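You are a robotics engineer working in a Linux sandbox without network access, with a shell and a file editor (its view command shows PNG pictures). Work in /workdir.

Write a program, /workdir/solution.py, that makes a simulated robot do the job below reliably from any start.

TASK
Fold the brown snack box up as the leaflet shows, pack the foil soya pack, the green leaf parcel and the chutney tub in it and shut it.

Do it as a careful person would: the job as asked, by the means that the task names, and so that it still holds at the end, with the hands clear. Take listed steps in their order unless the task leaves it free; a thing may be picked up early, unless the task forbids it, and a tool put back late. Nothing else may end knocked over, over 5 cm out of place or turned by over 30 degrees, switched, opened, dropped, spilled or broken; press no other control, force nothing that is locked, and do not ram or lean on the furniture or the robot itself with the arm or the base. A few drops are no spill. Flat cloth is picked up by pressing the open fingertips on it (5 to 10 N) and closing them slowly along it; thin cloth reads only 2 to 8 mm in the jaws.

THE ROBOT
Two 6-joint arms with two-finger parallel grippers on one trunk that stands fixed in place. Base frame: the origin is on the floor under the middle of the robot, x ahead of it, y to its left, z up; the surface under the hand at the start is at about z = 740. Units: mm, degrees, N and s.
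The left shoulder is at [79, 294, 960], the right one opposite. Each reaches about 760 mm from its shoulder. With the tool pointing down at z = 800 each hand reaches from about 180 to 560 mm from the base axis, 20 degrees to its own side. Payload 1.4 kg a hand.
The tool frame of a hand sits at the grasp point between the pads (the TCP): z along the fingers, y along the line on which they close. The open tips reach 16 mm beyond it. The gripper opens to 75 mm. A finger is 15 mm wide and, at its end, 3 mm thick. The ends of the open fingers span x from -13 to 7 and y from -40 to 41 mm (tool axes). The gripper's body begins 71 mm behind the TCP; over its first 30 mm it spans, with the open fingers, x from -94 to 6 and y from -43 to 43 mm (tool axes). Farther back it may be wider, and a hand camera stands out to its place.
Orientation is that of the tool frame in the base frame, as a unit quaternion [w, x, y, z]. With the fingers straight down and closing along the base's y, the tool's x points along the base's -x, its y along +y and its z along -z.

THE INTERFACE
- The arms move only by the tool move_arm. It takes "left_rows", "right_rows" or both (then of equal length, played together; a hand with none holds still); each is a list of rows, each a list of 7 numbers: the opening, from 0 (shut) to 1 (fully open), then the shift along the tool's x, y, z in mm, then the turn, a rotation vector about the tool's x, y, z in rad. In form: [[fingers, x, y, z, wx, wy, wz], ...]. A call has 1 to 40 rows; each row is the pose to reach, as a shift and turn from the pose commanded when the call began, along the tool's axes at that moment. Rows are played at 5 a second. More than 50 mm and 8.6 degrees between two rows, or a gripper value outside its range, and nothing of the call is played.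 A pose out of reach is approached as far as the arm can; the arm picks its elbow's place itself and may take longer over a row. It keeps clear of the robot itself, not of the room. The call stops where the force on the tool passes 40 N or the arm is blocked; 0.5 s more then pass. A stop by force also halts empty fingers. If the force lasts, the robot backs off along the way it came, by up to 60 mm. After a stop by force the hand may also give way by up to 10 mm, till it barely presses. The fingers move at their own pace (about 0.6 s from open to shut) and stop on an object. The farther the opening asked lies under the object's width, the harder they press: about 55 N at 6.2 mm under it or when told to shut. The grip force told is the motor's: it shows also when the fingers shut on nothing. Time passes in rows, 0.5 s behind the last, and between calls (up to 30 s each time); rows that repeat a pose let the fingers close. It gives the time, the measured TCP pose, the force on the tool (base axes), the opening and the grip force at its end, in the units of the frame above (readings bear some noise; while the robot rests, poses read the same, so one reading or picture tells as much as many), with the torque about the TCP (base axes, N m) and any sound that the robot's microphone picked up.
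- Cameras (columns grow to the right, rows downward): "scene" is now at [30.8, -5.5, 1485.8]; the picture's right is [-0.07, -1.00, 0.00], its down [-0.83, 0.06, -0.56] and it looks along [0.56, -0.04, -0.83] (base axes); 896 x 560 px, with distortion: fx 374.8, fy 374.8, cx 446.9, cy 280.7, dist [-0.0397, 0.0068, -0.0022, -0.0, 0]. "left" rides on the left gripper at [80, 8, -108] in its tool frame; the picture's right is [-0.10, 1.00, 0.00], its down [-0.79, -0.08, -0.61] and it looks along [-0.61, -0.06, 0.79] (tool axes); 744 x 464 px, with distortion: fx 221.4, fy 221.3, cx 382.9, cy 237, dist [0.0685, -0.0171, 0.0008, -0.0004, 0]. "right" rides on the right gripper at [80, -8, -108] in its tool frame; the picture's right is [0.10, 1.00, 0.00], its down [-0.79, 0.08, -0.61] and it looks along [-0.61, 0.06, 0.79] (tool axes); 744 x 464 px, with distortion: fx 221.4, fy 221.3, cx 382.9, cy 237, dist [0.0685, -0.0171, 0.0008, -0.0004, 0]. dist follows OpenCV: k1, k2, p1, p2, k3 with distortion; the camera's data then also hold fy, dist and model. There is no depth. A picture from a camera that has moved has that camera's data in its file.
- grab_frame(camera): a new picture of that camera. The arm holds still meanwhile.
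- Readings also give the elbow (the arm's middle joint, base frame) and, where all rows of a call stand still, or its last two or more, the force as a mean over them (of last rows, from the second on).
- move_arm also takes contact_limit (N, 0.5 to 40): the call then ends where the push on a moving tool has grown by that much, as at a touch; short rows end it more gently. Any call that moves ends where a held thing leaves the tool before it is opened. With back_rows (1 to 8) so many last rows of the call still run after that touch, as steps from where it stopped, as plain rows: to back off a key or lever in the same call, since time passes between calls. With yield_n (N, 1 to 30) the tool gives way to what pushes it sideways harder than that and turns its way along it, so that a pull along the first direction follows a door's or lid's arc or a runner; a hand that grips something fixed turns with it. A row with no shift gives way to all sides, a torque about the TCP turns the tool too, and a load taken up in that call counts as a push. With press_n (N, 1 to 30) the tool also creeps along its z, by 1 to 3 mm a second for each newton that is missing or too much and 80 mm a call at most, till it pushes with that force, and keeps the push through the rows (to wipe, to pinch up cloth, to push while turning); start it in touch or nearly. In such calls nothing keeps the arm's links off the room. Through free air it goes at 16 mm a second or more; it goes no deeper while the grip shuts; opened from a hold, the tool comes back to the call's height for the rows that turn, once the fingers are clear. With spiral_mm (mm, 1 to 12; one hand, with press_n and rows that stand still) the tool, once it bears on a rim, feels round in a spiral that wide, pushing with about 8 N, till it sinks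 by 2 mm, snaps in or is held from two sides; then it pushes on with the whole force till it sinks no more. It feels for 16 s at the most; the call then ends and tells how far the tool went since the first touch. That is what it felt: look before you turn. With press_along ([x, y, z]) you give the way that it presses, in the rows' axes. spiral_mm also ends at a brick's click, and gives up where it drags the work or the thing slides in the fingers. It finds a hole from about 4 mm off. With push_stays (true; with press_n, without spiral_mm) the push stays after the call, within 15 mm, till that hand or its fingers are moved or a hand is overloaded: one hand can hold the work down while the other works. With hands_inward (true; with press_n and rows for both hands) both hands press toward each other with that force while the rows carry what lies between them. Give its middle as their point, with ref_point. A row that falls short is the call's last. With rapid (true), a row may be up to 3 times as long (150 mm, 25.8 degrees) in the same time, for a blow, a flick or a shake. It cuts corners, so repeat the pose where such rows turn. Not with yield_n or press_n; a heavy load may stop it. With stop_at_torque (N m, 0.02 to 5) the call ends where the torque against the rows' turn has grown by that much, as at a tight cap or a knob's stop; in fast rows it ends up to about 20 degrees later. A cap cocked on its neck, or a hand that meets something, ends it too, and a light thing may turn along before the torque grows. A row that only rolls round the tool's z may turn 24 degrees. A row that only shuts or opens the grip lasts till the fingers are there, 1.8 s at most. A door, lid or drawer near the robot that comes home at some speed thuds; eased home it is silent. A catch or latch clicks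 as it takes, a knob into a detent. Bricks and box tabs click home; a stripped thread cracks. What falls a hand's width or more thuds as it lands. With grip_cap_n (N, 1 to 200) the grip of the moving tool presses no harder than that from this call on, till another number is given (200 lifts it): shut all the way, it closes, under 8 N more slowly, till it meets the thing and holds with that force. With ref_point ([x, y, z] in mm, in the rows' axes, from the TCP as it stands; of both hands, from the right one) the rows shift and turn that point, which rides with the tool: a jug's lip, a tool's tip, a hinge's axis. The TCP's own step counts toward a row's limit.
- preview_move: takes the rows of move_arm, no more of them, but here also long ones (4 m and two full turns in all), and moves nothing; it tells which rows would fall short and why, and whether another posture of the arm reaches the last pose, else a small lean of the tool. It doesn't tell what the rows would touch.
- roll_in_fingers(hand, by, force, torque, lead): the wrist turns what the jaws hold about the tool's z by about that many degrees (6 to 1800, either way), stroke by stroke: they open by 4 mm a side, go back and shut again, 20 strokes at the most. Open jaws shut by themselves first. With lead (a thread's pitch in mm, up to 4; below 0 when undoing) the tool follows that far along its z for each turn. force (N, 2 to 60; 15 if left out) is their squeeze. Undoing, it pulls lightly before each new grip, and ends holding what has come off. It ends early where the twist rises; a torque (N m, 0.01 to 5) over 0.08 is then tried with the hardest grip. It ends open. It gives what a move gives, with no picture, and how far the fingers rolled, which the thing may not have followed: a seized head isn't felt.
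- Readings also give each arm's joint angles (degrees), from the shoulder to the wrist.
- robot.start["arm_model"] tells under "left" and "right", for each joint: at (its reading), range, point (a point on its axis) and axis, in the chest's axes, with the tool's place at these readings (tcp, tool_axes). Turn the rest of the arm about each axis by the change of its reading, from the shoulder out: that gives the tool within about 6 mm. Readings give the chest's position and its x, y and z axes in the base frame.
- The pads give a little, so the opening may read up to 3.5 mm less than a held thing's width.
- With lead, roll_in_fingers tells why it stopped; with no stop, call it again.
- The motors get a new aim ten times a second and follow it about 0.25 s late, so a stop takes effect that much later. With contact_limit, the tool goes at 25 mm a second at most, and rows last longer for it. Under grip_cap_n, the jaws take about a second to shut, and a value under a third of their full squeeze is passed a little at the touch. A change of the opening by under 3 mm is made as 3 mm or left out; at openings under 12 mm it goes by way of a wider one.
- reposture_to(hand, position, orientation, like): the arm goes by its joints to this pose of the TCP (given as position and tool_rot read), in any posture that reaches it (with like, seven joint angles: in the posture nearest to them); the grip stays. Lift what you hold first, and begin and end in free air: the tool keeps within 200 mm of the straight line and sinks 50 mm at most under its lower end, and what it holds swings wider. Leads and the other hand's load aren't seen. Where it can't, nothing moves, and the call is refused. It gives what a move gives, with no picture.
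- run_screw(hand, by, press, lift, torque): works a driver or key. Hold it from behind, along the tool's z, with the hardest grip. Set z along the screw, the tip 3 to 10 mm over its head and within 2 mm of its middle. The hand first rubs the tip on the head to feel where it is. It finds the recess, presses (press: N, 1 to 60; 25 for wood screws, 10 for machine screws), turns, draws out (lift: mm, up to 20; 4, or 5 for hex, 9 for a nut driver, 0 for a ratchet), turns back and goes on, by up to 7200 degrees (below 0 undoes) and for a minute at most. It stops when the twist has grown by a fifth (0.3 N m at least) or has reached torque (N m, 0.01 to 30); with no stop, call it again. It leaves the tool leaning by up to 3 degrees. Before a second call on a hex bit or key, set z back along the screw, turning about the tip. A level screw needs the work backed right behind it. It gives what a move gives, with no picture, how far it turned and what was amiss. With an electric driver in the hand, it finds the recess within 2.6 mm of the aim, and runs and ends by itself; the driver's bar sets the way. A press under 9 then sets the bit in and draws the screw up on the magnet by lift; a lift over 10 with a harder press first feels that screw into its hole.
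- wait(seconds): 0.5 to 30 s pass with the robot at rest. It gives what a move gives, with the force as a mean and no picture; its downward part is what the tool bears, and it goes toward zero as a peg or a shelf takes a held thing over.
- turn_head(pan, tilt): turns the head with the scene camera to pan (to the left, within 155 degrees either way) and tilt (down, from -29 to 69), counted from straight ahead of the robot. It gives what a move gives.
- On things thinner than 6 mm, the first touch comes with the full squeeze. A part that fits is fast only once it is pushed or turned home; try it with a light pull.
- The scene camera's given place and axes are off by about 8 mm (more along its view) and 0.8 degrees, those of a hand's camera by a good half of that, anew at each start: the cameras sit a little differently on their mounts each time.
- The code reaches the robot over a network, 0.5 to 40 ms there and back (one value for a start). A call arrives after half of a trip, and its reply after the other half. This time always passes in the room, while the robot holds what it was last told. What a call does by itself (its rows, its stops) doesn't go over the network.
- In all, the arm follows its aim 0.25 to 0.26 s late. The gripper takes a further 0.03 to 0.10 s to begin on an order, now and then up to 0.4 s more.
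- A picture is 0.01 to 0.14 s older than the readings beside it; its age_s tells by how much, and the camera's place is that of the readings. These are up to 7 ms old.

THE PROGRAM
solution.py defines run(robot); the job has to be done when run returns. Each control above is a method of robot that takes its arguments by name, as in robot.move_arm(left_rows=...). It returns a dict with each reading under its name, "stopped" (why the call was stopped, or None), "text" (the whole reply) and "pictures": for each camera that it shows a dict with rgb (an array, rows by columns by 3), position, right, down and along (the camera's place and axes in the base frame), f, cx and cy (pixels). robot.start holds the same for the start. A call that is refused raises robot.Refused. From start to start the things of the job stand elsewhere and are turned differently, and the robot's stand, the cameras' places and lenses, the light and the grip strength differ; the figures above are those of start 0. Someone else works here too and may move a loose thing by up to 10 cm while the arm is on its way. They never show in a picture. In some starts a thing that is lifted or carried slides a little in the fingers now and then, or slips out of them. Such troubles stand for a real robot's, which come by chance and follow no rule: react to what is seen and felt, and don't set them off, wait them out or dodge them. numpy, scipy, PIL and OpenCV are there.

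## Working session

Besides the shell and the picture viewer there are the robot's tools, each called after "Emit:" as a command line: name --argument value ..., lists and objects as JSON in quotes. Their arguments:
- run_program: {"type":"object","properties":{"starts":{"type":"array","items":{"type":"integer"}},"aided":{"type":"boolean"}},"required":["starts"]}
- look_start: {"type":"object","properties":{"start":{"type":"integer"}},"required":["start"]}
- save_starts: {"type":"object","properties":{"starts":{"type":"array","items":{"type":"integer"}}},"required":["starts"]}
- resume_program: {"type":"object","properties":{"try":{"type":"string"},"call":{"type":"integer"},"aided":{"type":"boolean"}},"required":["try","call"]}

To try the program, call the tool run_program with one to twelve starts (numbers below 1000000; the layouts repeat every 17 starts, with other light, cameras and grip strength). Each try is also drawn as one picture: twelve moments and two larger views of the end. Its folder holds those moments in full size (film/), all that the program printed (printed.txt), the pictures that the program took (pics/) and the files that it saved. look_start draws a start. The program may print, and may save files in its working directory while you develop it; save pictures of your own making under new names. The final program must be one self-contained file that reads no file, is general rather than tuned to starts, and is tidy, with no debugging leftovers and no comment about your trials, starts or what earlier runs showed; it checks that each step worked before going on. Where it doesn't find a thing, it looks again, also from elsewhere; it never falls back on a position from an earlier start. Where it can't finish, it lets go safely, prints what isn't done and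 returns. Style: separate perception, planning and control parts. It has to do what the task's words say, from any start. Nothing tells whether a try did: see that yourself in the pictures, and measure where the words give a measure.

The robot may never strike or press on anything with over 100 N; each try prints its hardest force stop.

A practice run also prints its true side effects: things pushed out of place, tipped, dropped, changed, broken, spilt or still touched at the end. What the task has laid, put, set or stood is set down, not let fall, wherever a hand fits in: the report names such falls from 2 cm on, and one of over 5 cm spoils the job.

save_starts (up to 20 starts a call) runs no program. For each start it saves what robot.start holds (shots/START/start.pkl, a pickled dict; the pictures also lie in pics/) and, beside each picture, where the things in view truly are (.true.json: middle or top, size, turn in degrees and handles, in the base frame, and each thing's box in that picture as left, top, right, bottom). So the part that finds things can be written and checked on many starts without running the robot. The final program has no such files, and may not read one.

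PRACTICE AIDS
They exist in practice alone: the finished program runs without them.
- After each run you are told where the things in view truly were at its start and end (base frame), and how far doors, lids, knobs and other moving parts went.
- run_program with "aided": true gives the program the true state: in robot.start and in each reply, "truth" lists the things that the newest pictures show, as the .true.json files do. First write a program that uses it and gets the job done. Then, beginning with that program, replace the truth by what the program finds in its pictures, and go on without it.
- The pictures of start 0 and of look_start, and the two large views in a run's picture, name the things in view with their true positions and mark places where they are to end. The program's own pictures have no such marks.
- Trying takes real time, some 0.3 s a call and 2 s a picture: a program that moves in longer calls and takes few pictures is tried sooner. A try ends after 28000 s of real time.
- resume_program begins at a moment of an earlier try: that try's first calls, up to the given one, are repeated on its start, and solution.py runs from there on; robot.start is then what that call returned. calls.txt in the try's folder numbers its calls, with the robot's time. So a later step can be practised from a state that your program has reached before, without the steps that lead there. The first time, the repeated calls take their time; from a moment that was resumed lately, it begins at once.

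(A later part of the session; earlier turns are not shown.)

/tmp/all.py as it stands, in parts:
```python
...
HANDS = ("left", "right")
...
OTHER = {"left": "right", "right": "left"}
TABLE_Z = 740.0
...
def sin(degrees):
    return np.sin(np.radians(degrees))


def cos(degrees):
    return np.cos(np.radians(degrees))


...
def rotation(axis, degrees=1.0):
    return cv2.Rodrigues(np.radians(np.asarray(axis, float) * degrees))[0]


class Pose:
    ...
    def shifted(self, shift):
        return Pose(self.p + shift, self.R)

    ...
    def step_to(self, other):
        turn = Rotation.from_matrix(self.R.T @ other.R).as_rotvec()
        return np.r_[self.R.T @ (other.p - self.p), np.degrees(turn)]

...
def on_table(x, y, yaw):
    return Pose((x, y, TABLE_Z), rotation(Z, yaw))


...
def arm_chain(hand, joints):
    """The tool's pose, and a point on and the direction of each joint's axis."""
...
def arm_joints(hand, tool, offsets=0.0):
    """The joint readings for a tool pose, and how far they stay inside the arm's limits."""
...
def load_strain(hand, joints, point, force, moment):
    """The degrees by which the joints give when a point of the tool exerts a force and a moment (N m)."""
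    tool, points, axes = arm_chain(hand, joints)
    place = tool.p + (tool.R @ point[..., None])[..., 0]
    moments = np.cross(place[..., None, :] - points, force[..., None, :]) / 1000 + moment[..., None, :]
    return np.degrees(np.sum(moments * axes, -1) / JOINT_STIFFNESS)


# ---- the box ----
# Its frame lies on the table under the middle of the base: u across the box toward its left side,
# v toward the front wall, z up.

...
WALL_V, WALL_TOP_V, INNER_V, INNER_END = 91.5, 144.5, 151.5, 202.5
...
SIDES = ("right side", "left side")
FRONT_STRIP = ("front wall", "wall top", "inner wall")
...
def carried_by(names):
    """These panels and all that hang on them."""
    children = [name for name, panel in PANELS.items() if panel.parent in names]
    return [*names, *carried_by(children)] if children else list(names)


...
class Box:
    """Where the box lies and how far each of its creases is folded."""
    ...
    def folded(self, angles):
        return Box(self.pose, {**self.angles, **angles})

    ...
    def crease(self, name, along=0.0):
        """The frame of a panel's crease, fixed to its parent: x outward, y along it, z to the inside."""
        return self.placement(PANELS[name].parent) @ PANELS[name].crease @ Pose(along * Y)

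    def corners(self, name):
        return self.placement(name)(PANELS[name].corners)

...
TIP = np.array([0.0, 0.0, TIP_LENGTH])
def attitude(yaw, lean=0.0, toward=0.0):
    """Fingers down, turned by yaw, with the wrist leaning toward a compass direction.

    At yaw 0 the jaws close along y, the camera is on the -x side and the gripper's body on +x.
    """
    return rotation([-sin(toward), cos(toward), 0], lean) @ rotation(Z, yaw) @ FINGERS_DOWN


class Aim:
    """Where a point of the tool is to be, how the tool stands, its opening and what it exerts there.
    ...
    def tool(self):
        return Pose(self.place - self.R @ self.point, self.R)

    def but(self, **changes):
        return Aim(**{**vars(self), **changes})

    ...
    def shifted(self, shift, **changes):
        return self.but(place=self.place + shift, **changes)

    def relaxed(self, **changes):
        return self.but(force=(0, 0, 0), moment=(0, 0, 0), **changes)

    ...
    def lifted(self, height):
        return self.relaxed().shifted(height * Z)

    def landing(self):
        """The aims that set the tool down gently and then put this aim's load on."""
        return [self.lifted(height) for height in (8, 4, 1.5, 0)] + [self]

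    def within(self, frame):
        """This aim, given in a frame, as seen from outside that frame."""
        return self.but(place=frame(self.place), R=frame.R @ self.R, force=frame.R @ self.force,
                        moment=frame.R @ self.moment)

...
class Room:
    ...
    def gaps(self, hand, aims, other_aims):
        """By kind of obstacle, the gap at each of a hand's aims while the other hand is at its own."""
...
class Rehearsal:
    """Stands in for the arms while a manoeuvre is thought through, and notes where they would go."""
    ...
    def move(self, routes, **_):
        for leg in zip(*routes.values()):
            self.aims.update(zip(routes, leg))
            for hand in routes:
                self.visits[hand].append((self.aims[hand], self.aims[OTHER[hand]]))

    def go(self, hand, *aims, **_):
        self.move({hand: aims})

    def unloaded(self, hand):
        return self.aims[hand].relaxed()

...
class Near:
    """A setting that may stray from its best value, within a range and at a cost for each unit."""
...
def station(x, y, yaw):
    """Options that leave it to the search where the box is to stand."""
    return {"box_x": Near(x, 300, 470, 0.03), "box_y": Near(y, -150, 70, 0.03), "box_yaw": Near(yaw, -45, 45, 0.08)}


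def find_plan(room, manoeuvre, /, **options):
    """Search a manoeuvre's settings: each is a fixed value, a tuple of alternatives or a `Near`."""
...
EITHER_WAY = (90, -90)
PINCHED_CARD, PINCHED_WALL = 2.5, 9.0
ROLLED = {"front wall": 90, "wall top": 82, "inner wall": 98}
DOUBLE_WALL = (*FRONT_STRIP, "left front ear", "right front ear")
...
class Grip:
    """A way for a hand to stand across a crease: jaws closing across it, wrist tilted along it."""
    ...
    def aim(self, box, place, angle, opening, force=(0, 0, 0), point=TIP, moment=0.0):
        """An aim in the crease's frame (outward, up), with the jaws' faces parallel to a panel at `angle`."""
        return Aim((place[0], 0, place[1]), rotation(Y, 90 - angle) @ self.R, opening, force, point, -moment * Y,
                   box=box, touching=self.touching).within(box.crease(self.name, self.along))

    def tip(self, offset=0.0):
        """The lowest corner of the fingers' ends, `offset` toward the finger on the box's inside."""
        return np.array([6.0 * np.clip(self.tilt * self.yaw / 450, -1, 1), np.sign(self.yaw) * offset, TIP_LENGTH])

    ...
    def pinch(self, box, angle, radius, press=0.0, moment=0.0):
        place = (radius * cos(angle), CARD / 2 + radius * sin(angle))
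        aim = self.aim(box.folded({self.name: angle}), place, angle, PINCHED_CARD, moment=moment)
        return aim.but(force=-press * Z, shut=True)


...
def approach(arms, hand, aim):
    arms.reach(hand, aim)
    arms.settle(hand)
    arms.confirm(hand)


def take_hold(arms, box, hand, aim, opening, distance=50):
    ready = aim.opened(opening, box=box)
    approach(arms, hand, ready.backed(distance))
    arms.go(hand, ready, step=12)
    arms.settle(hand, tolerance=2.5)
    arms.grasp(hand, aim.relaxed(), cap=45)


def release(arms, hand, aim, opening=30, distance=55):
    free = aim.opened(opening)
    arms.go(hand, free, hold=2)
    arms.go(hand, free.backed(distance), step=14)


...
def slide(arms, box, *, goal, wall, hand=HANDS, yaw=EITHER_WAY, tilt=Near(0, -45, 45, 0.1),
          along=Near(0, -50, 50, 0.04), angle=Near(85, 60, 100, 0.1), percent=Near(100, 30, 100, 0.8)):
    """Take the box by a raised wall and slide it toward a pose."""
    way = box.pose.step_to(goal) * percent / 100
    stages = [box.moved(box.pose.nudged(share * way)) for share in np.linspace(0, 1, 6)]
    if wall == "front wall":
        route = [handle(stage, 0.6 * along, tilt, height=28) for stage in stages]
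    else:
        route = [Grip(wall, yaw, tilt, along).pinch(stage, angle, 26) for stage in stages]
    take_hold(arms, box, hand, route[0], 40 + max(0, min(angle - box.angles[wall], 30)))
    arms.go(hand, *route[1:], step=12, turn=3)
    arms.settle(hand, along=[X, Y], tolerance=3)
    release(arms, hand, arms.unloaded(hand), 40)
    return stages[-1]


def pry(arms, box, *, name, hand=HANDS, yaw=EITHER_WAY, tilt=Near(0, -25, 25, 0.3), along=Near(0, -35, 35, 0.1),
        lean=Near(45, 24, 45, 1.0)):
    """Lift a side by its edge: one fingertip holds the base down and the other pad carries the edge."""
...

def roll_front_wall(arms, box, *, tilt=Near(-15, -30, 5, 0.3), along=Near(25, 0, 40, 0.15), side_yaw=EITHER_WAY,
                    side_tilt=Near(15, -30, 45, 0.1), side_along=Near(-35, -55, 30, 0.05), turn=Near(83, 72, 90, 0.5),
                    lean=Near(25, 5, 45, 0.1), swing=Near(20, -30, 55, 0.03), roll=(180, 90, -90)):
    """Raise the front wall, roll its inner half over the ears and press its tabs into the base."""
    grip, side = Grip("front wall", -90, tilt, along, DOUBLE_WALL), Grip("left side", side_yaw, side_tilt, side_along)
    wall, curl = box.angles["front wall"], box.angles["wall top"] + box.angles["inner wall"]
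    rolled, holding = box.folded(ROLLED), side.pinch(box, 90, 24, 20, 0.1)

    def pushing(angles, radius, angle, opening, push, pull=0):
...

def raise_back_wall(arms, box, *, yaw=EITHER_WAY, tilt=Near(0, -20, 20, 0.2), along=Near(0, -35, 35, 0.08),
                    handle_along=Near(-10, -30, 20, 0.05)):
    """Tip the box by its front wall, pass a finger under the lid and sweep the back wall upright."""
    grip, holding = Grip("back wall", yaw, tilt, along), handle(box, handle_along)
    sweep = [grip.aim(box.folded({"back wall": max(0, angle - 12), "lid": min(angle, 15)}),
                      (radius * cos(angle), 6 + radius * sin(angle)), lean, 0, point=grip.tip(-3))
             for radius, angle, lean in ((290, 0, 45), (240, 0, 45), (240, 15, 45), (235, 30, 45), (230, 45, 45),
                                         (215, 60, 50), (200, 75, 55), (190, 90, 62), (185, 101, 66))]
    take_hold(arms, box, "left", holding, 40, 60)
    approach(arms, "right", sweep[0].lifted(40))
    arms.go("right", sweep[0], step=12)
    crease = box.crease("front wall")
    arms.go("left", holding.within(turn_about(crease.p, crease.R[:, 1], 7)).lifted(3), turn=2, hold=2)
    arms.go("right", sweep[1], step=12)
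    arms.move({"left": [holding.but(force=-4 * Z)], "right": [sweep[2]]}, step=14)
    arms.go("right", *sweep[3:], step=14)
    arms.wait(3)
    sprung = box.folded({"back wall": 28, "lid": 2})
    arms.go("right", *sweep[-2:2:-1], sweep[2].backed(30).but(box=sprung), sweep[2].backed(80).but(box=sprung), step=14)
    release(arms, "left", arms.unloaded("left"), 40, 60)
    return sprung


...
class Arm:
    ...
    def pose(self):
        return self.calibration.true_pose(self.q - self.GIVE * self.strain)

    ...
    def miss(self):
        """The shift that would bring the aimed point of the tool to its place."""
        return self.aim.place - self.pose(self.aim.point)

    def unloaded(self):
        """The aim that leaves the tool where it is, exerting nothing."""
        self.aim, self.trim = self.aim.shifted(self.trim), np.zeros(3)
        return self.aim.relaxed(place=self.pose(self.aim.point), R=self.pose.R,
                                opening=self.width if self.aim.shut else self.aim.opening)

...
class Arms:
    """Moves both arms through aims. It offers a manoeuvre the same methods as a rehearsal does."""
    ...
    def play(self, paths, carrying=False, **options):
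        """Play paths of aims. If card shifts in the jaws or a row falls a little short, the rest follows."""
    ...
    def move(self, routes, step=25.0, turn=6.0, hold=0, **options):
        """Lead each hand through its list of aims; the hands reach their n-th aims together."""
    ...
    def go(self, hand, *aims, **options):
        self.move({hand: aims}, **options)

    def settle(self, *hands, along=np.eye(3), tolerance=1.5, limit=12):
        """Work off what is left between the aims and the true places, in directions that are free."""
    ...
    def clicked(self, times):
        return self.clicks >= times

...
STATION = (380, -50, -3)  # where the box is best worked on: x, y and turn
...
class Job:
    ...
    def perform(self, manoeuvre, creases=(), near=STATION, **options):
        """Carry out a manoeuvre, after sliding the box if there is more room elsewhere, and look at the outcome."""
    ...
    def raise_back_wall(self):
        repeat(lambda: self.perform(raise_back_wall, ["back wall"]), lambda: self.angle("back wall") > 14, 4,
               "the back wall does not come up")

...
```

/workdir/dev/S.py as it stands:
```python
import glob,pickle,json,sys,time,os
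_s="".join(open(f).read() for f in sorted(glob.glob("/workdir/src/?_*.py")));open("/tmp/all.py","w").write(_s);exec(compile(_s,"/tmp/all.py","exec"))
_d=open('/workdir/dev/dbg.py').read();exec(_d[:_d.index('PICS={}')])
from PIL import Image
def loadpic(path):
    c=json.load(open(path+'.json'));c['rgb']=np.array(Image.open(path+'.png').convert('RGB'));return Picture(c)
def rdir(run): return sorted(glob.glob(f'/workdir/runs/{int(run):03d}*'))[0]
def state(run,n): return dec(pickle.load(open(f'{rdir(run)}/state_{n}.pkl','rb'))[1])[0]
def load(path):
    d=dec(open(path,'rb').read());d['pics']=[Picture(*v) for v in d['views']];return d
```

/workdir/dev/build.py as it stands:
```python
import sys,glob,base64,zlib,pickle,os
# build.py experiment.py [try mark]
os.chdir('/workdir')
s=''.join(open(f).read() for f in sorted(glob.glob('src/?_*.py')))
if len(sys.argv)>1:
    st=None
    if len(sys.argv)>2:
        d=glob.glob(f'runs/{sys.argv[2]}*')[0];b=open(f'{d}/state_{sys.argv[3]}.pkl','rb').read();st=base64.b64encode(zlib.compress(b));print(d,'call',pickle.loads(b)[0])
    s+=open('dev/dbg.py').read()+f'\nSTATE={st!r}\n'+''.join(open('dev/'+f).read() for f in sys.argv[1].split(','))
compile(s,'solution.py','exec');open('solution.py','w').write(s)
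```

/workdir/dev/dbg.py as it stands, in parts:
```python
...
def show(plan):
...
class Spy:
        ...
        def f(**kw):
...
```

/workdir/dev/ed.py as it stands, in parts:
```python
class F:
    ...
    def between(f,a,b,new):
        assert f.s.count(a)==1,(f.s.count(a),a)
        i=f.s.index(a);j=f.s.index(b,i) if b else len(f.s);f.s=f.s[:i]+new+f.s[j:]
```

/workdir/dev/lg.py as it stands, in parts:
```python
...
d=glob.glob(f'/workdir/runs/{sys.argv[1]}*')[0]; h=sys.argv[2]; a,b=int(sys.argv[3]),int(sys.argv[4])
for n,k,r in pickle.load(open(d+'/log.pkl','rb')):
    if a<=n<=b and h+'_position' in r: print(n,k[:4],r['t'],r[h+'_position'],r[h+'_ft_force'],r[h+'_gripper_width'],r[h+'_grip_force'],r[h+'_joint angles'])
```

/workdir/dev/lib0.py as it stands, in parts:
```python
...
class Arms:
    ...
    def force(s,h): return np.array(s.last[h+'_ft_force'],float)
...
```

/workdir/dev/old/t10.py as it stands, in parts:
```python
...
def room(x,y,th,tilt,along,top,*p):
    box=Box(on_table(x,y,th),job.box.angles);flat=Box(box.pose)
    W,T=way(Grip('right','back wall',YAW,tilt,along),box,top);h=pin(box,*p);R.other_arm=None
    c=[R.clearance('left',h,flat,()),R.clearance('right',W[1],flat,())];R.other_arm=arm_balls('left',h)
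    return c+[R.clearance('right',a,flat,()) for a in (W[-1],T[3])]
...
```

```bash
cd /workdir/dev; cat > /tmp/a.py <<'EOF'
from S import *
def rep(tag,h,aim):
    q=arm_joints(h,aim.tool)[0];s=load_strain(h,q,aim.point,aim.force,aim.moment)*1.1;c=arm_chain(h,q+s)[0];d=aim.tool.step_to(c)
    print(tag,'q',q.round(),'strain',s,'dp',np.linalg.norm(d[:3]).round(),'dr',np.linalg.norm(d[3:]).round(1))
def lock(box,tilt,turn,opening,height,push,press,along=10):
    R=rotation(X,-tilt)@attitude(-90-turn)
    inner=np.array([6,-opening/2,16.]);outer=np.array([0,opening/2,16.])
    down=-press*Z
    return Aim((-8.5,along,height),R,opening,push*X+down,inner,np.cross(R@(outer-inner),down)/1000).within(box.crease('front wall'))
b=state(70,367).room.box
for p in ((11,14),(11,20)): rep(f'new{p}','left',lock(b,30,83,62,26,*p))
b=Box(on_table(392,-22,-2))
for p in ((14,20),(14,26)): rep(f'old{p}','left',lock(b,30,81,62,26,*p))
j=state(70,97);r=Rehearsal();pry(r,j.room.box,name='left side',hand='right',yaw=90,tilt=3,along=-4,lean=45)
a=[a for a,_ in r.visits['right'] if a.force[2]<-28.5][-1];rep('pry','right',a)
for n,k,r in pickle.load(open(rdir(70)+'/log.pkl','rb')):
    if n in(413,414,415,578,579): print(n,r['left_ft_force'],r['left_ft_torque'],r['left_joint angles'],r['stopped'],[ (a,v) for a,v in r.items() if 'stop' in a and a!='stopped'])
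EOF
PYTHONPATH=. python /tmp/a.py; grep -B8 -A3 "blocked" ../runs/04[0-8]*/log.txt ../runs/05*/log.txt| cut -c1-170 | tail -42
```

```text
../runs/047_start6/log.txt-255 turn [-10.5  -7.3   8. ] @(402,-13,742,-8,t0) IW=108
../runs/047_start6/log.txt-256 turn [-11.1  -2.7   2. ] @(402,-13,741,-8,t0) WT=70
../runs/047_start6/log.txt-257 turn [-11.8   1.   -1.6] @(403,-13,741,-9,t0) IW=109
../runs/047_start6/log.txt-258 turn [-13.2   3.4  -5. ] @(404,-12,741,-9,t0) 
../runs/047_start6/log.txt-259 turn [-14.5   2.7  -8.3] @(404,-12,741,-9,t0) 
../runs/047_start6/log.txt-259 mark turned
../runs/047_start6/log.txt-263 press 10 [-16.1   3.1  -9.8] [-2.1 -7.6 19.4] @(404,-12,741,-9,t0) 
../runs/047_start6/log.txt-264 press 17 [-17.7   1.8  -6.2] [ 0.8 -7.9 26.3] @(404,-12,741,-9,t0) 
../runs/047_start6/log.txt:265 ! stopped stopped in row 5 (left hand): the arm was blocked; the commanded pose is now the measured one
../runs/047_start6/log.txt:265 Stopped('stopped in row 5 (left hand): the arm was blocked; the commanded pose is now the measured one') ["experiment:A.go('left',lock(box,
../runs/047_start6/log.txt-265 end @(405,-9,742,-8,t0) IW=101
../runs/047_start6/log.txt-265 mark end
--
../runs/048_start6/log.txt-267 turn [ -1.5 -17.8   4.2] @(409,-7,742,-10,t0) RS=88 LS=91 RFE=90 LFE=90 RBE=83 LBE=82 FW=90 WT=70 IW=104
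../runs/048_start6/log.txt-268 turn [ -1.9 -11.9  -1.2] @(409,-7,741,-10,t0) 
../runs/048_start6/log.txt-269 turn [ -2.3 -11.6  -3.5] @(409,-7,741,-10,t0) 
../runs/048_start6/log.txt-269 mark turned
../runs/048_start6/log.txt-273 press 10 [ -4.6 -11.8  -3.5] [-6.1 -9.6 18.9] @(409,-7,741,-10,t0) 
../runs/048_start6/log.txt-274 press 16 [ -6.1 -12.6  -0.7] [-5.8 -8.6 23.5] @(409,-7,741,-10,t0) 
../runs/048_start6/log.txt:275 ! stopped stopped in row 5 (left hand): the arm was blocked (hand on the other arm); the commanded pose is now the measured one
../runs/048_start6/log.txt:275 Stopped('stopped in row 5 (left hand): the arm was blocked (hand on the other arm); the commanded pose is now the measured one') ["experime
../runs/048_start6/log.txt-275 end @(410,-6,742,-11,t0) 
../runs/048_start6/log.txt-275 mark end
--
../runs/050_start6/log.txt-276 look @(399,-14,742,-8,t0) RS=90 LS=90 RFE=90 LFE=90 RBE=83 LBE=79 FW=90 WT=82 IW=97
../runs/050_start6/log.txt-276 mark locked
../runs/050_start6/log.txt-276 skip
../runs/050_start6/log.txt:284 ! stopped stopped in row 5 (left hand): the arm was blocked (hand on something outside); the commanded pose is now the measured one
../runs/050_start6/log.txt-284 left 34 125.7 8.2 [  0.   10.8   4.3 -12.1   6.5   0.3] [-3.3  4.  37. ]
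../runs/050_start6/log.txt-293 ! stopped stopped in row 3 (left hand): the force on the tool passed its limit at 40 N (the readings are from after the stop); the commande
../runs/050_start6/log.txt-293 left 30 185.4 34.0 [ 0.   9.4  4.9 17.3  3.6  0.2] [-2.6  2.  36.9]Traceback (most recent call last):
  File "/tmp/a.py", line 1, in <module>
    from S import *
  File "/workdir/dev/S.py", line 2, in <module>
    _s="".join(open(f).read() for f in sorted(glob.glob("/workdir/src/?_*.py")));open("/tmp/all.py","w").write(_s);exec(compile(_s,"/tmp/all.py","exec"))
                                                                                                                   ~~~~^^^^^^^^^^^^^^^^^^^^^^^^^^^^^^^^^^
  File "/tmp/all.py", line 11, in <module>
    import cv2
ModuleNotFoundError: No module named 'cv2'
```

```bash
cd /workdir/dev; python - < /tmp/a.py; cut -c1-150 ../runs/050_start6/log.txt | tail -22; cat old/guard.py
```

```text
new(11, 14) q [ 51.  42.  97.  26. 116. -26.] strain [-2.3  6.1  5.6 18.  -3.5 -0.5] dp 136.0 dr 30.1
new(11, 20) q [ 51.  42.  97.  26. 116. -26.] strain [-2.3  8.   6.8 19.3 -7.9  0.4] dp 161.0 dr 34.9
old(14, 20) q [ 47.  34. 111.  13. 111. -40.] strain [-3.7  8.   7.3 24.5 -0.9 -0.3] dp 186.0 dr 40.1
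old(14, 26) q [ 47.  34. 111.  13. 111. -40.] strain [-3.7  9.9  8.6 27.3 -4.9  0.6] dp 214.0 dr 46.1
pry q [ 44.  58.  79.  26. 133. -21.] strain [  0.   10.1   5.    1.7 -20.5   6. ] dp 157.0 dr 25.1
413 [1.6, 1.8, 11.6] [-0.97, 0.39, 0.19] [47.2, 45.2, 0.0, 94.3, 46.0, 118.4, -30.0] None []
414 [4.2, 2.2, 18.5] [-1.57, 0.56, 0.31] [46.6, 45.3, 0.0, 94.2, 46.8, 116.4, -29.2] None []
415 [1.5, -1.1, 0.4] [0.0, -0.04, 0.0] [45.8, 45.2, 0.0, 94.0, 47.2, 114.6, -28.6] stopped in row 5 (left hand): the arm was blocked (hand on something outside); the commanded pose is now the measured one [('stops so far', 1), ('stopped in row 5 (left hand)', 'the arm was blocked (hand on something outside); the commanded pose is now the measured one')]
578 [-1.3, -4.3, 16.2] [-0.78, -1.1, 1.06] [51.2, 47.2, 0.0, 88.7, 39.0, 117.5, -15.2] None [('stops so far', '3, the hardest at 64 N')]
579 [1.6, -2.2, 1.0] [-0.04, -0.06, 0.11] [51.2, 47.3, 0.0, 88.1, 37.0, 119.3, -13.2] stopped in row 5 (left hand): the arm was blocked (hand on something outside); the commanded pose is now the measured one [('stops so far', '4, the hardest at 64 N'), ('stopped in row 5 (left hand)', 'the arm was blocked (hand on something outside); the commanded pose is now the measured one')]
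276 look @(399,-14,742,-8,t0) RS=90 LS=90 RFE=90 LFE=90 RBE=83 LBE=79 FW=90 WT=82 IW=97
276 mark locked
276 skip
284 ! stopped stopped in row 5 (left hand): the arm was blocked (hand on something outside); the commanded pose is now the measured one
284 left 34 125.7 8.2 [  0.   10.8   4.3 -12.1   6.5   0.3] [-3.3  4.  37. ]
293 ! stopped stopped in row 3 (left hand): the force on the tool passed its limit at 40 N (the readings are from after the stop); the commanded pose 
293 left 30 185.4 34.0 [ 0.   9.4  4.9 17.3  3.6  0.2] [-2.6  2.  36.9]
294 skip
294 end @(400,-16,742,-8,t0) 
294 mark end
from S import *
import collections
D=[(dec(a),dec(b),dec(c),t) for a,b,c,t in sum((pickle.load(open(f,'rb')) for f in glob.glob('../runs/*/guard.pkl')),[])]
B=[];F=[]
for l,far,near,t in D:
    m=re.match(r'right hand would fall short: row 2 \(row 2: the arm would meet the other arm; short by ([\d.]+) mm',t)
    if m: B.append((l,near.shifted(float(m[1])*unit(far.place-near.place))))
    elif t.startswith('every'): F.append((l,near))
part=['finger']*FINGERS+['body']*9+['motor']*3+['mount']*4+['cam']+['wrist']*3+['fore']*6+['upper']*5
def closest(l,r):
    a,b=arm_balls('left',l),arm_balls('right',r);d=np.linalg.norm(a[:,None,:3]-b[:,:3],axis=2)-a[:,3:]-b[:,3];i,j=np.unravel_index(d.argmin(),d.shape);return d.min(),tuple(sorted((part[i],part[j])))
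if __name__=='__main__':
    print(len(B),len(F))
    G=collections.defaultdict(list)
    for l,r in B: g,p=closest(l,r);G[p].append(g)
    for p,g in G.items(): print(p,len(g),np.percentile(g,[0,50,100]))
    print(collections.Counter(closest(l,r)[1] for l,r in F))
```

```bash
cd /workdir/runs; for f in $(grep -l "squeeze" 04*/log.txt | tail -2); do echo $f; cut -c1-150 $f | grep -A12 -B5 -m1 "mark rolled"; done; head -5 047*/log.txt 048*/log.txt | cut -c1-150
```

```text
044_start6/log.txt
260 roll [-5.1 35.  84.9] [ 1.   7.7 -4.5] [-0.8  0.2 -1.9] @(392,-15,741,-1,t0) LFE=87 FW=78 IW=35
261 roll [-23.6  35.   81.7] [ 1.5  7.8 -4.2] [-0.7  0.2 -2.1] @(392,-15,741,-1,t0) LFE=91 FW=90
262 roll [-30.4  35.   70.5] [ 8.   8.  -7.6] [-0.6 -0.1 -3.9] @(392,-15,741,-1,t0) RFE=95 WT=14 IW=52
263 roll [-31.8  35.   56.6] [ 3.3 10.8 -1.9] [ 1.   0.4 -2.6] @(391,-15,741,-1,t0) RFE=97 LFE=87 FW=79 IW=91
264 roll [-26.2  35.   39. ] [ 9.2 10.7 -7.7] [ 3.9 -0.  -9.8] @(391,-15,741,-1,t0) LS=86 FW=82 IW=106
264 mark rolled
265 squeeze 45.5 [ 5.3  9.7 -3.5] @(391,-15,741,-1,t0) LS=89 RFE=91 LFE=89 FW=86 IW=121
266 squeeze 29.6 [ 5.6  9.6 -4.9] @(391,-15,741,-1,t0) FW=88 WT=12 IW=127
267 ! stopped stopped in row 3 (left hand): the held thing left the tool; the commanded pose is now the measured one
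268 squeeze 18.2 [ 2.9 10.5 -5.2] @(391,-15,741,-1,t0) FW=90 WT=26 IW=131
269 squeeze 9.9 [-1.2 10.2 -4.9] @(391,-15,741,-1,t0) WT=46 IW=128
269 mark squeezed
270 eased 17.7 [ 1.8 10.4 -4.2] @(391,-15,741,-1,t0) WT=36 IW=124
271 drag 12 12 11.4 [-1.  10.6 -0.3] [-0.2  0.6 10.8] @(391,-15,741,-1,t0) WT=48
272 drag 12 22 9.6 [-2.8  7.9 22.2] [ 1.3 -0.5  8.6] @(391,-15,741,-1,t0) WT=57 IW=121
273 drag 12 32 9.6 [-3.4  8.1 21.7] [ 0.  -0.7 20.1] @(391,-15,741,-1,t0) 
274 eased 17.7 [-1.6  5.1 15.1] @(391,-15,741,-1,t0) WT=51
275 drag 18 12 8.6 [-2.8  4.7 15. ] [ 0.5 -1.5  1.4] @(391,-15,741,-1,t0) WT=58
046_start6/log.txt
243 roll [-8.4 30.  88.5] [ 9.4  7.3 -3.8] [-0.7  0.2 -1.8] @(394,-25,741,-1,t0) FW=83
244 roll [-24.5  30.   79.4] [19.1  6.6 -2.4] [-1.1  0.2 -2.2] @(394,-25,741,-1,t0) FW=90 WT=42 IW=12
245 roll [-32.7  30.   66.7] [16.6  7.6 -0.4] [ 0.3  0.3 -2.8] @(394,-25,741,-1,t0) WT=64
246 roll [-34.9  30.   50.7] [11.5  7.6  0.5] [ 2.8  0.4 -2.5] @(394,-25,741,-1,t0) RFE=89 FW=80 WT=89 IW=20
247 roll [-29.6  30.   34. ] [7.3 7.4 4.7] [ 5.6  0.5 -5. ] @(394,-25,741,-1,t0) FW=86 WT=57 IW=87
247 mark rolled
248 squeeze 45.0 [2.7 2.4 8.8] @(393,-23,741,-2,t0) FW=88 WT=81 IW=72
249 squeeze 31.2 [4.8 3.2 7.1] @(393,-23,741,-2,t0) IW=76
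250 ! stopped stopped in row 3 (left hand): the held thing left the tool; the commanded pose is now the measured one
251 squeeze 18.5 [4.7 3.9 9.3] @(393,-23,741,-2,t0) WT=74 IW=97
252 squeeze 8.6 [1.1 4.  9.3] @(393,-22,741,-2,t0) FW=90 WT=70 IW=110
252 mark squeezed
256 opened @(393,-22,742,-2,t0) IW=97
256 end @(393,-22,742,-2,t0) 
256 mark end
==> 047_start6/log.txt <==
253 turn [-4.   0.4  4. ] @(398,-17,743,-5,t1) RS=90 LS=92 RFE=90 LFE=90 RBE=83 LBE=82 FW=89 WT=71 IW=103
254 turn [-8.4 -9.3  7.3] @(401,-14,742,-8,t0) 
255 turn [-10.5  -7.3   8. ] @(402,-13,742,-8,t0) IW=108
256 turn [-11.1  -2.7   2. ] @(402,-13,741,-8,t0) WT=70
257 turn [-11.8   1.   -1.6] @(403,-13,741,-9,t0) IW=109

==> 048_start6/log.txt <==
267 turn [ -1.5 -17.8   4.2] @(409,-7,742,-10,t0) RS=88 LS=91 RFE=90 LFE=90 RBE=83 LBE=82 FW=90 WT=70 IW=104
268 turn [ -1.9 -11.9  -1.2] @(409,-7,741,-10,t0) 
269 turn [ -2.3 -11.6  -3.5] @(409,-7,741,-10,t0) 
269 mark turned
273 press 10 [ -4.6 -11.8  -3.5] [-6.1 -9.6 18.9] @(409,-7,741,-10,t0) 
```

```bash
cd /workdir/dev; python - <<'EOF'
from ed import F
with F('d') as f:
    f.between('def roll_front_wall(','def raise_back_wall(','''def roll_front_wall(arms, box, *, tilt=Near(-20, -40, 0, 0.2), along=Near(30, 10, 45, 0.1), side_yaw=EITHER_WAY,
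                    side_tilt=Near(15, -30, 45, 0.1), side_along=Near(-20, -55, 30, 0.05), top_yaw=(15, 165),
                    top_tilt=Near(0, -10, 22, 0.3), top_along=Near(-40, -60, 0, 0.05)):
    """Raise the front wall and roll its inner half over the ears; hold it so while the tabs are pressed home."""
    grip = Grip("front wall", -90, tilt, along, DOUBLE_WALL)
    side = Grip("left side", side_yaw, side_tilt, side_along, ["left side"])
    top = Grip("front wall", top_yaw, top_tilt, top_along, DOUBLE_WALL)
    wall, curl = box.angles["front wall"], box.angles["wall top"] + box.angles["inner wall"]
    rolled, holding = box.folded(ROLLED), side.pinch(box, 90, 24, 20, 0.1)

    def pushing(angles, radius, angle, opening, push, pull=0):
        stage = box.folded(dict(zip(FRONT_STRIP, angles)))
        face = grip.face(stage, "inner wall")
        return grip.aim(stage, face((0, INNER_V + radius, 0))[::2], angle, opening, face.R @ [0, pull, push],
                        grip.tip(opening / 2 + 2))

    def shoving(angle, lean, radius, push):
        place = radius * np.array([cos(angle), sin(angle)])
        return grip.aim(box.folded({"front wall": angle}), place, lean, 45, -push * X, grip.tip(-22.5))

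    def against_holder(route, **options):
        braced = [holding.but(force=holding.force - 0.6 * aim.force * [1, 1, 0], box=aim.box) for aim in route]
        arms.move({"left": route, "right": braced}, **options)

    lying = box.corners("inner wall")[:, 2].max() < TABLE_Z + 25
    if curl > 70 and not lying:
        route = [shoving(wall - 25, 45, 42, 0), shoving((wall + 90) / 2, 42, 42, 2), shoving(90, 42, 42, 4),
                 shoving(90, 65, 42, 4), shoving(90, 88, 38, 3)]
    else:
        route = [pushing((90 * share, 10, 8), max(28, 40 - 24 * share), 45 + 35 * share, 0, 3)
                 for share in np.linspace(0, 1, 8)[1:]]
        route = [grip.aim(box, (124, 2), 48, 0, point=grip.tip(-3)), grip.aim(box, (92, 2), 48, 0, point=grip.tip(-3)),
                 *route, pushing((90, 35, 15), 28, 85, 20, 7, 1), pushing((90, 60, 15), 28, 85, 35, 7, 1),
                 pushing((88, 88, 15), 30, 85, 70, 7, 1), pushing((88, 90, 45), 32, 88, 70, 9, 3)]
    approach(arms, "left", route[0].lifted(40))
    arms.go("left", route[0], step=12)
    arms.settle("left")
    take_hold(arms, box, "right", holding, 34)
    if lying:  # tip the box, so that a finger fits under the wall
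        arms.go("right", side.pinch(box, 90, 24).lifted(34), step=10)
    arms.go("left", route[1], step=8)
    arms.move({"left": [route[2]], "right": [holding.relaxed()]}, step=8)
    against_holder(route[2:], step=10)
    for opening, reach, height in ((45, 28, 30), (30, 22, 26), (18, 13, 24)):
        against_holder([grip.aim(rolled, (-reach, height), 90, opening, -6 * Z, grip.tip(opening / 2))],
                       hold=2, grip_cap_n=14)
    against_holder([grip.aim(rolled, (-3.5, 24), 90, PINCHED_WALL, -6 * Z).but(shut=True)], hold=4)
    release(arms, "right", arms.unloaded("right"))
    pressing = top.aim(rolled, (-7, 58), 96, 20, point=TIP + [0, 10 * np.sign(top_tilt * cos(top_yaw)), 0])
    arms.reach("right", pressing.lifted(30))
    for shift in (0, -5, 5):
        spot = pressing.shifted(shift * box.pose.R[:, 1])
        arms.go("right", spot.lifted(10), step=12)
        arms.settle("right")
        arms.go("right", *spot.landing())
        for press in (12, 18, 23, 27, 30, 33):
            if not arms.clicked(2):
                arms.go("right", spot.but(force=-press * Z), hold=2)
        arms.go("right", spot, spot.lifted(10), step=14)
        if arms.clicked(2):
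            break
    arms.go("right", pressing.lifted(50))
    release(arms, "left", arms.unloaded("left"), 40)
    return rolled


''')
    f.rep('route = [Grip(wall, yaw, tilt, along).pinch(stage, angle, 26) for stage in stages]',
          '''in_line = [name for name in carried_by([wall]) if name == wall or box.angles[name] < 45]
        route = [Grip(wall, yaw, tilt, along, in_line).pinch(stage, angle, 26) for stage in stages]''')
EOF
cat ed.py; cat > /tmp/a.py <<'EOF'
from S import *
j=state(70,367)
t=time.time();p=find_plan(j.room,roll_front_wall);print(show(p),time.time()-t)
p=find_plan(j.room,roll_front_wall,**station(*STATION));print(show(p))
g=Grip('front wall',15,15,0);a=g.aim(j.room.box,(0,58),96,20);print([a.tool(TIP+[0,s,0])[2] for s in (-10,10)])
EOF
python - </tmp/a.py
```

```text
class F:
    def __init__(f,name): f.path=[p for p in __import__('glob').glob(f'/workdir/src/{name}*.py')+['/workdir/dev/'+name]][0];f.s=open(f.path).read()
    def __enter__(f): return f
    def __exit__(f,t,*a):
        if t is None: open(f.path,'w').write(f.s)
    def rep(f,a,b):
        assert f.s.count(a)==1,(f.s.count(a),a)
        f.s=f.s.replace(a,b)
    def between(f,a,b,new):
        assert f.s.count(a)==1,(f.s.count(a),a)
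        i=f.s.index(a);j=f.s.index(b,i) if b else len(f.s);f.s=f.s[:i]+new+f.s[j:]
roll_front_wall tilt-38 along10 side_yaw90 top_yaw165 top_tilt9 top_along-60 P361 OA:-38 reach:-34 stand:-1 4.819583892822266
roll_front_wall tilt-40 along27 side_yaw-90 side_tilt18 side_along15 top_yaw165 top_tilt10 box_x425 box_y-150 box_yaw12 P147 OA:-22 reach:-1 stand:-0
[np.float64(795.784234832069), np.float64(800.2157651679311)]
```

```bash
cd /workdir/dev; sed -i 's/TIP + \[0, 10 \* np.sign(top_tilt/TIP - [0, 10 * np.sign(top_tilt/' ../src/d_manoeuvres.py; cat > /tmp/a.py <<'EOF'
from S import *
j=state(70,367);j.room.box=j.room.box.folded(ROLLED)
def two(arms,box,*,hand,yaw,tilt,along,top_yaw,top_tilt,top_along,lean,press=33):
    grip=Grip('front wall',yaw,tilt,along,DOUBLE_WALL);top=Grip('front wall',top_yaw,top_tilt,top_along,DOUBLE_WALL)
    arms.go(hand,grip.aim(box,(-3.5,26),90,18,-4*Z))
    a=top.aim(box,(-7,58),lean,10);arms.go(OTHER[hand],a.lifted(30),a,a.but(force=-press*Z))
for hand in HANDS:
 for yaw in (90,-90):
  for s in (1,-1):
    P=[find_plan(j.room,two,hand=hand,yaw=yaw,tilt=Near(-30*s,-55,55,.1),along=Near(40*s,-55,55,.02),top_yaw=Near(ty,ty-70,ty+70,.03),top_tilt=Near(0,-30,30,.3),top_along=Near(-45*s,-65,65,.02),lean=Near(95,70,115,.3),**station(*STATION)) for ty in (0,180)]
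    p=min(P);print({k:v for k,v in p.settings.items()}.values(),show(p).split(' P')[1])
EOF
OMP_NUM_THREADS=1 python - </tmp/a.py
```

```text
dict_values([33, 'left', 90, -34.0, 55.0, -70.0, -3.0, -58.0, 115.0, 429.0, -49.0, 15.0]) 16 
dict_values([33, 'left', 90, 25.0, -55.0, 160.0, 0.0, 45.0, 108.0, 384.0, -56.0, 41.0]) 9 
dict_values([33, 'left', -90, -41.0, 52.0, -4.0, 0, -61.0, 106.0, 424.0, -51.0, -31.0]) 9 
dict_values([33, 'left', -90, 30.0, -53.0, 177.0, 0.0, 60.0, 104.0, 380.0, -7.0, 32.0]) 11 
dict_values([33, 'right', 90, -33.0, 40, -20.0, 0.0, -52.0, 85.0, 409.0, 70.0, -4.0]) 11 
dict_values([33, 'right', 90, 13.0, -40.0, 12.0, -27.0, 65.0, 98.0, 428.0, -51.0, -35.0]) 24 reach:1
dict_values([33, 'right', -90, -51.0, 39.0, -20.0, -3.0, -57.0, 85.0, 427.0, 42.0, -3]) 16 
dict_values([33, 'right', -90, 5.0, -49.0, 29.0, -30.0, 65.0, 114.0, 446.0, -150.0, -43.0]) 45 OA:1 reach:3 BAS:3
```

```bash
cd /workdir/dev; python - <<'EOF'
from ed import F
with F('d') as f:
    f.between('def roll_front_wall(','def raise_back_wall(','''def roll_front_wall(arms, box, *, end=(1, -1), tilt=Near(30, 15, 45, 0.1), along=Near(45, 25, 55, 0.1),
                    first_tilt=Near(-10, -30, 20, 0.1), side_yaw=EITHER_WAY, side_tilt=Near(15, -30, 45, 0.1),
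                    side_along=Near(-20, -55, 30, 0.05), top_yaw=(0, 180), top_turn=Near(0, -30, 30, 0.05),
                    top_tilt=Near(0, -20, 20, 0.3), top_lean=Near(8, 0, 22, 0.3), top_along=Near(50, 20, 62, 0.05)):
    """Raise the front wall and roll its inner half over the ears; hold it so while the tabs are pressed home."""
    lifter = Grip("front wall", -90, first_tilt, 10 * end, DOUBLE_WALL)
    clamp = Grip("front wall", -90, -end * tilt, end * along, DOUBLE_WALL)
    side = Grip(SIDES[end > 0], side_yaw, end * side_tilt, end * side_along, [SIDES[end > 0]])
    top = Grip("front wall", top_yaw + top_turn, top_tilt, -end * top_along, DOUBLE_WALL)
    wall, curl = box.angles["front wall"], box.angles["wall top"] + box.angles["inner wall"]
    rolled, holding = box.folded(ROLLED), side.pinch(box, 90, 24, 20, 0.1)

    def pushing(grip, angles, radius, angle, opening, push, pull=0):
        stage = box.folded(dict(zip(FRONT_STRIP, angles)))
        face = grip.face(stage, "inner wall")
        return grip.aim(stage, face((0, INNER_V + radius, 0))[::2], angle, opening, face.R @ [0, pull, push],
                        grip.tip(opening / 2 + 2))

    def shoving(grip, angle, lean, radius, push):
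        place = radius * np.array([cos(angle), sin(angle)])
        return grip.aim(box.folded({"front wall": angle}), place, lean, 45, -push * X, grip.tip(-22.5))

    def against_holder(route, **options):
        braced = [holding.but(force=holding.force - 0.6 * aim.force * [1, 1, 0], box=aim.box) for aim in route]
        arms.move({"left": route, "right": braced}, **options)

    lying = box.corners("inner wall")[:, 2].max() < TABLE_Z + 25
    if curl > 70 and not lying:
        route = [shoving(lifter, wall - 25, 45, 42, 0), shoving(lifter, (wall + 90) / 2, 42, 42, 2),
                 shoving(lifter, 90, 42, 42, 4), shoving(clamp, 90, 65, 42, 4), shoving(clamp, 90, 88, 38, 3)]
    else:
        route = [lifter.aim(box, (distance, 2), 48, 0, point=lifter.tip(-3)) for distance in (124, 92)]
        route += [pushing(lifter, (90 * share, 10, 8), max(28, 40 - 24 * share), 45 + 35 * share, 0, 3)
                  for share in np.linspace(0, 1, 8)[1:]]
        route += [pushing(clamp, *stage) for stage in (
            ((90, 35, 15), 28, 85, 20, 7, 1), ((90, 60, 15), 28, 85, 35, 7, 1), ((88, 88, 15), 30, 85, 70, 7, 1),
            ((88, 90, 45), 32, 88, 70, 9, 3))]
    approach(arms, "left", route[0].lifted(40))
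    arms.go("left", route[0], step=12)
    arms.settle("left")
    take_hold(arms, box, "right", holding, 34)
    if lying:  # tip the box, so that a finger fits under the wall
        arms.go("right", side.pinch(box, 90, 24).lifted(34), step=10)
    arms.go("left", route[1], step=8)
    arms.move({"left": [route[2]], "right": [holding.relaxed()]}, step=8)
    against_holder(route[2:], step=10)
    for opening, reach, height in ((45, 28, 30), (30, 22, 26), (18, 13, 24)):
        against_holder([clamp.aim(rolled, (-reach, height), 90, opening, -6 * Z, clamp.tip(opening / 2))],
                       hold=2, grip_cap_n=14)
    against_holder([clamp.aim(rolled, (-3.5, 24), 90, PINCHED_WALL, -6 * Z).but(shut=True)], hold=4)
    release(arms, "right", arms.unloaded("right"))
    pressing = top.aim(rolled, (-7, 58), 90 + top_lean, 8)
    arms.reach("right", pressing.lifted(30))
    for shift in (0, -5, 5):
        spot = pressing.shifted(shift * box.pose.R[:, 1])
        arms.go("right", spot.lifted(10), step=12)
        arms.settle("right")
        arms.go("right", *spot.landing())
        for press in (6, 12, 18, 23, 27, 30, 33):
            if not arms.clicked(2):
                arms.go("right", spot.but(force=-press * Z), hold=2)
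        arms.go("right", spot, spot.lifted(10), step=14)
        if arms.clicked(2):
            break
    arms.go("right", pressing.lifted(50))
    release(arms, "left", arms.unloaded("left"), 40)
    return rolled


''')
with F('e') as f:
    f.between('    def settle(','    def reach(','''    def settle(self, hand, along=(X, Y, Z), tolerance=1.5):
        """Work off what is left between the aim and the true place, unless something is in the way."""
        arm, along, trim = self[hand], np.array(along), self[hand].trim
        for _ in range(5):
            if np.abs(along @ arm.miss()).max() < tolerance:
                return
            arm.trim = np.clip(arm.trim + 0.7 * along @ arm.miss() @ along, -12, 12)
            self.play({hand: [arm.aim]})
        if np.abs(along @ arm.miss()).max() > 2 * tolerance:
            arm.trim = (arm.trim + trim) / 2

''')
EOF
cat > step.py <<'EOF'
CHEAT=True
_mv=Arms.move
def mv(self,routes,**k):
    n=len(next(iter(routes.values())))
    if any(f.name in('reach','steady') for f in traceback.extract_stack()) or n>25: return _mv(self,routes,**k)
    for i in range(n):
        _mv(self,{h:[r[i]] for h,r in routes.items()},**{**k,'hold':k.get('hold',0)*(i==n-1)})
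        C=self.room.box.pose.R
        print('    miss',*[np.round(C.T@self[h].miss()).astype(int) for h in routes],file=SPY.f2)
Arms.move=mv
EOF
cat > one.py <<'EOF'
class Enough(Exception): pass
_pf=Job.perform
def pf(job,*a,**k): _pf(job,*a,**k);raise Enough
Job.perform=pf
EOF
cat > /tmp/a.py <<'EOF'
from S import *
j=state(70,352)
p=find_plan(j.room,roll_front_wall);print(show(p))
for e,st in((1,(424,-50,-28)),(-1,(385,-20,30))):
    p=find_plan(j.room,roll_front_wall,end=e,**station(*st));print(show(p),sorted((round(v),k) for k,v in p.gaps.items() if v<12))
EOF
OMP_NUM_THREADS=1 python - </tmp/a.py
```

```text
roll_front_wall end1 tilt18 along49 first_tilt-20 side_yaw-90 side_tilt19 top_yaw180 top_turn6 top_tilt20 top_lean16 top_along62 P21 
roll_front_wall end1 tilt37 first_tilt-24 side_yaw90 top_yaw0 top_turn-22 top_lean15 top_along62 box_x422 box_y-78 box_yaw-27 P8  []
roll_front_wall end-1 tilt23 first_tilt19 side_yaw-90 side_tilt37 top_yaw180 top_turn-6 top_tilt-3 top_lean22 top_along62 box_x379 box_y-31 box_yaw29 P40 reach:-0 stand:1 FSP:1 [(0, 'reach'), (1, 'foil soya pack'), (1, 'stand'), (2, 'left side'), (12, 'other arm')]
```

```bash
cd /workdir/dev; python - <<'EOF'
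from ed import F
with F('d') as f:
    f.rep('end=(1, -1), tilt=Near(30, 15, 45, 0.1), along=Near(45, 25, 55, 0.1),\n                    first_tilt=Near(-10, -30, 20, 0.1),','tilt=Near(-32, -45, -15, 0.1), along=Near(45, 25, 55, 0.1),\n                    first_tilt=Near(-18, -30, 10, 0.1),')
    f.rep('first_tilt, 10 * end,','first_tilt, 10,');f.rep('-end * tilt, end * along','tilt, along')
    f.rep('Grip(SIDES[end > 0], side_yaw, end * side_tilt, end * side_along, [SIDES[end > 0]])','Grip("left side", side_yaw, side_tilt, side_along, ["left side"])')
    f.rep('-end * top_along','top_along');f.rep('top_along=Near(50, 20, 62, 0.05)','top_along=Near(-55, -62, -20, 0.05)')
with F('f') as f: f.rep('self.perform(roll_front_wall, ["front wall"])','self.perform(roll_front_wall, ["front wall"], (420, -65, -25))')
EOF
python build.py step.py,one.py 070 352
```

```text
runs/070_start6 call 352
```

Emit:
resume_program --try "070_start6" --call 352 --aided true

```text
start 6: the program ran to its end; ended at 803 s after 126 calls; force stops 0; side effects: none; picture: runs/071_start6/film.png
truly, at the start (base frame, mm): brown snack box middle [414.0, -35.0, 741.0], turned 146.0 degrees; foil soya pack middle [343.0, 250.0, 750.0], turned 120.0 degrees; brown snack box inside top [413.0, -37.0, 743.0], turned 146.0 degrees; green leaf parcel middle [519.0, 263.0, 750.0], turned 127.0 degrees; chutney tub middle [639.0, 199.0, 750.0], turned -158.0 degrees; brown snack box right back ear middle [254.0, -69.0, 741.0], turned to 0.0 degrees (shut 90.0, open 0.0); brown snack box right side middle [321.0, 29.0, 741.0], turned to 0.0 degrees (shut 90.0, open 0.0); brown snack box back wall middle [347.0, -133.0, 741.0], turned to -0.0 degrees (shut 90.0, open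 0.0); brown snack box right lid wing middle [197.0, -171.0, 741.0], turned to 0.0 degrees (shut 90.0, open 0.0); brown snack box right front ear middle [387.0, 126.0, 741.0], turned to -0.0 degrees (shut 90.0, open 0.0); brown snack box lid middle [284.0, -226.0, 741.0], turned to -0.0 degrees (shut 90.0, open 0.0); brown snack box left back ear middle [441.0, -196.0, 741.0], turned to 0.0 degrees (shut 90.0, open 0.0); brown snack box front wall middle [481.0, 62.0, 741.0], turned to -0.0 degrees (shut 90.0, open 0.0); brown snack box left side middle [507.0, -99.0, 741.0], turned to -0.0 degrees (shut 90.0, open 0.0); brown snack box left lid wing middle [366.0, -287.0, 741.0], turned to 0.0 degrees (shut 90.0, open 0.0); brown snack box wall top middle [498.0, 87.0, 741.0], turned to -0.0 degrees (shut 90.0, open 0.0)
truly, at the end (base frame, mm): brown snack box middle [401.0, -49.0, 742.0], turned 150.0 degrees; foil soya pack middle [343.0, 250.0, 750.0], turned 120.0 degrees; brown snack box inside top [400.0, -51.0, 743.0], turned 150.0 degrees; green leaf parcel middle [519.0, 263.0, 750.0], turned 127.0 degrees; chutney tub middle [506.0, 371.0, 750.0], turned -168.0 degrees; brown snack box lid flap middle [230.0, -342.0, 742.0], turned to 0.0 degrees (shut 90.0, open 0.0); brown snack box left lid wing middle [371.0, -304.0, 742.0], turned to 0.2 degrees (shut 90.0, open 0.0); brown snack box lid middle [284.0, -249.0, 741.0], turned to 0.0 degrees (shut 90.0, open 0.0); brown snack box right lid wing middle [194.0, -200.0, 742.0], turned to 0.0 degrees (shut 90.0, open 0.0); brown snack box back wall middle [341.0, -151.0, 742.0], turned to -0.0 degrees (shut 90.0, open 0.0); brown snack box left back ear middle [406.0, -154.0, 768.0], turned to 89.3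 degrees (shut 90.0, open 0.0); brown snack box right back ear middle [307.0, -96.0, 768.0], turned to 90.5 degrees (shut 90.0, open 0.0); brown snack box right front ear middle [396.0, 56.0, 768.0], turned to 89.2 degrees (shut 90.0, open 0.0)
truly, parts that move: brown snack box right back ear turns from 90 (shut) to 0 (open) degrees: 0 at the start, -40.4 to 162.2 on the way, 90.5 at the end; brown snack box right side turns from 90 (shut) to 0 (open) degrees: 0 at the start, 0 to 151 on the way, 89.7 at the end; brown snack box back wall turns from 90 (shut) to 0 (open) degrees: -0 at the start, -1.8 to 0.7 on the way, -0 at the end; brown snack box right lid wing turns from 90 (shut) to 0 (open) degrees: 0 at the start, 0 to 0 on the way, 0 at the end; brown snack box right front ear turns from 90 (shut) to 0 (open) degrees: -0 at the start, -40 to 161.9 on the way, 89.2 at the end; brown snack box lid turns from 90 (shut) to 0 (open) degrees: -0 at the start, -0.1 to 0.3 on the way, 0 at the end; brown snack box left back ear turns from 90 (shut) to 0 (open) degrees: 0 at the start, -46.6 to 156.3 on the way, 89.3 at the end; brown snack box front wall turns from 90 (shut) to 0 (open) degrees: -0 at the start, -0.3 to 90.8 on the way, 50.4 at the end
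```

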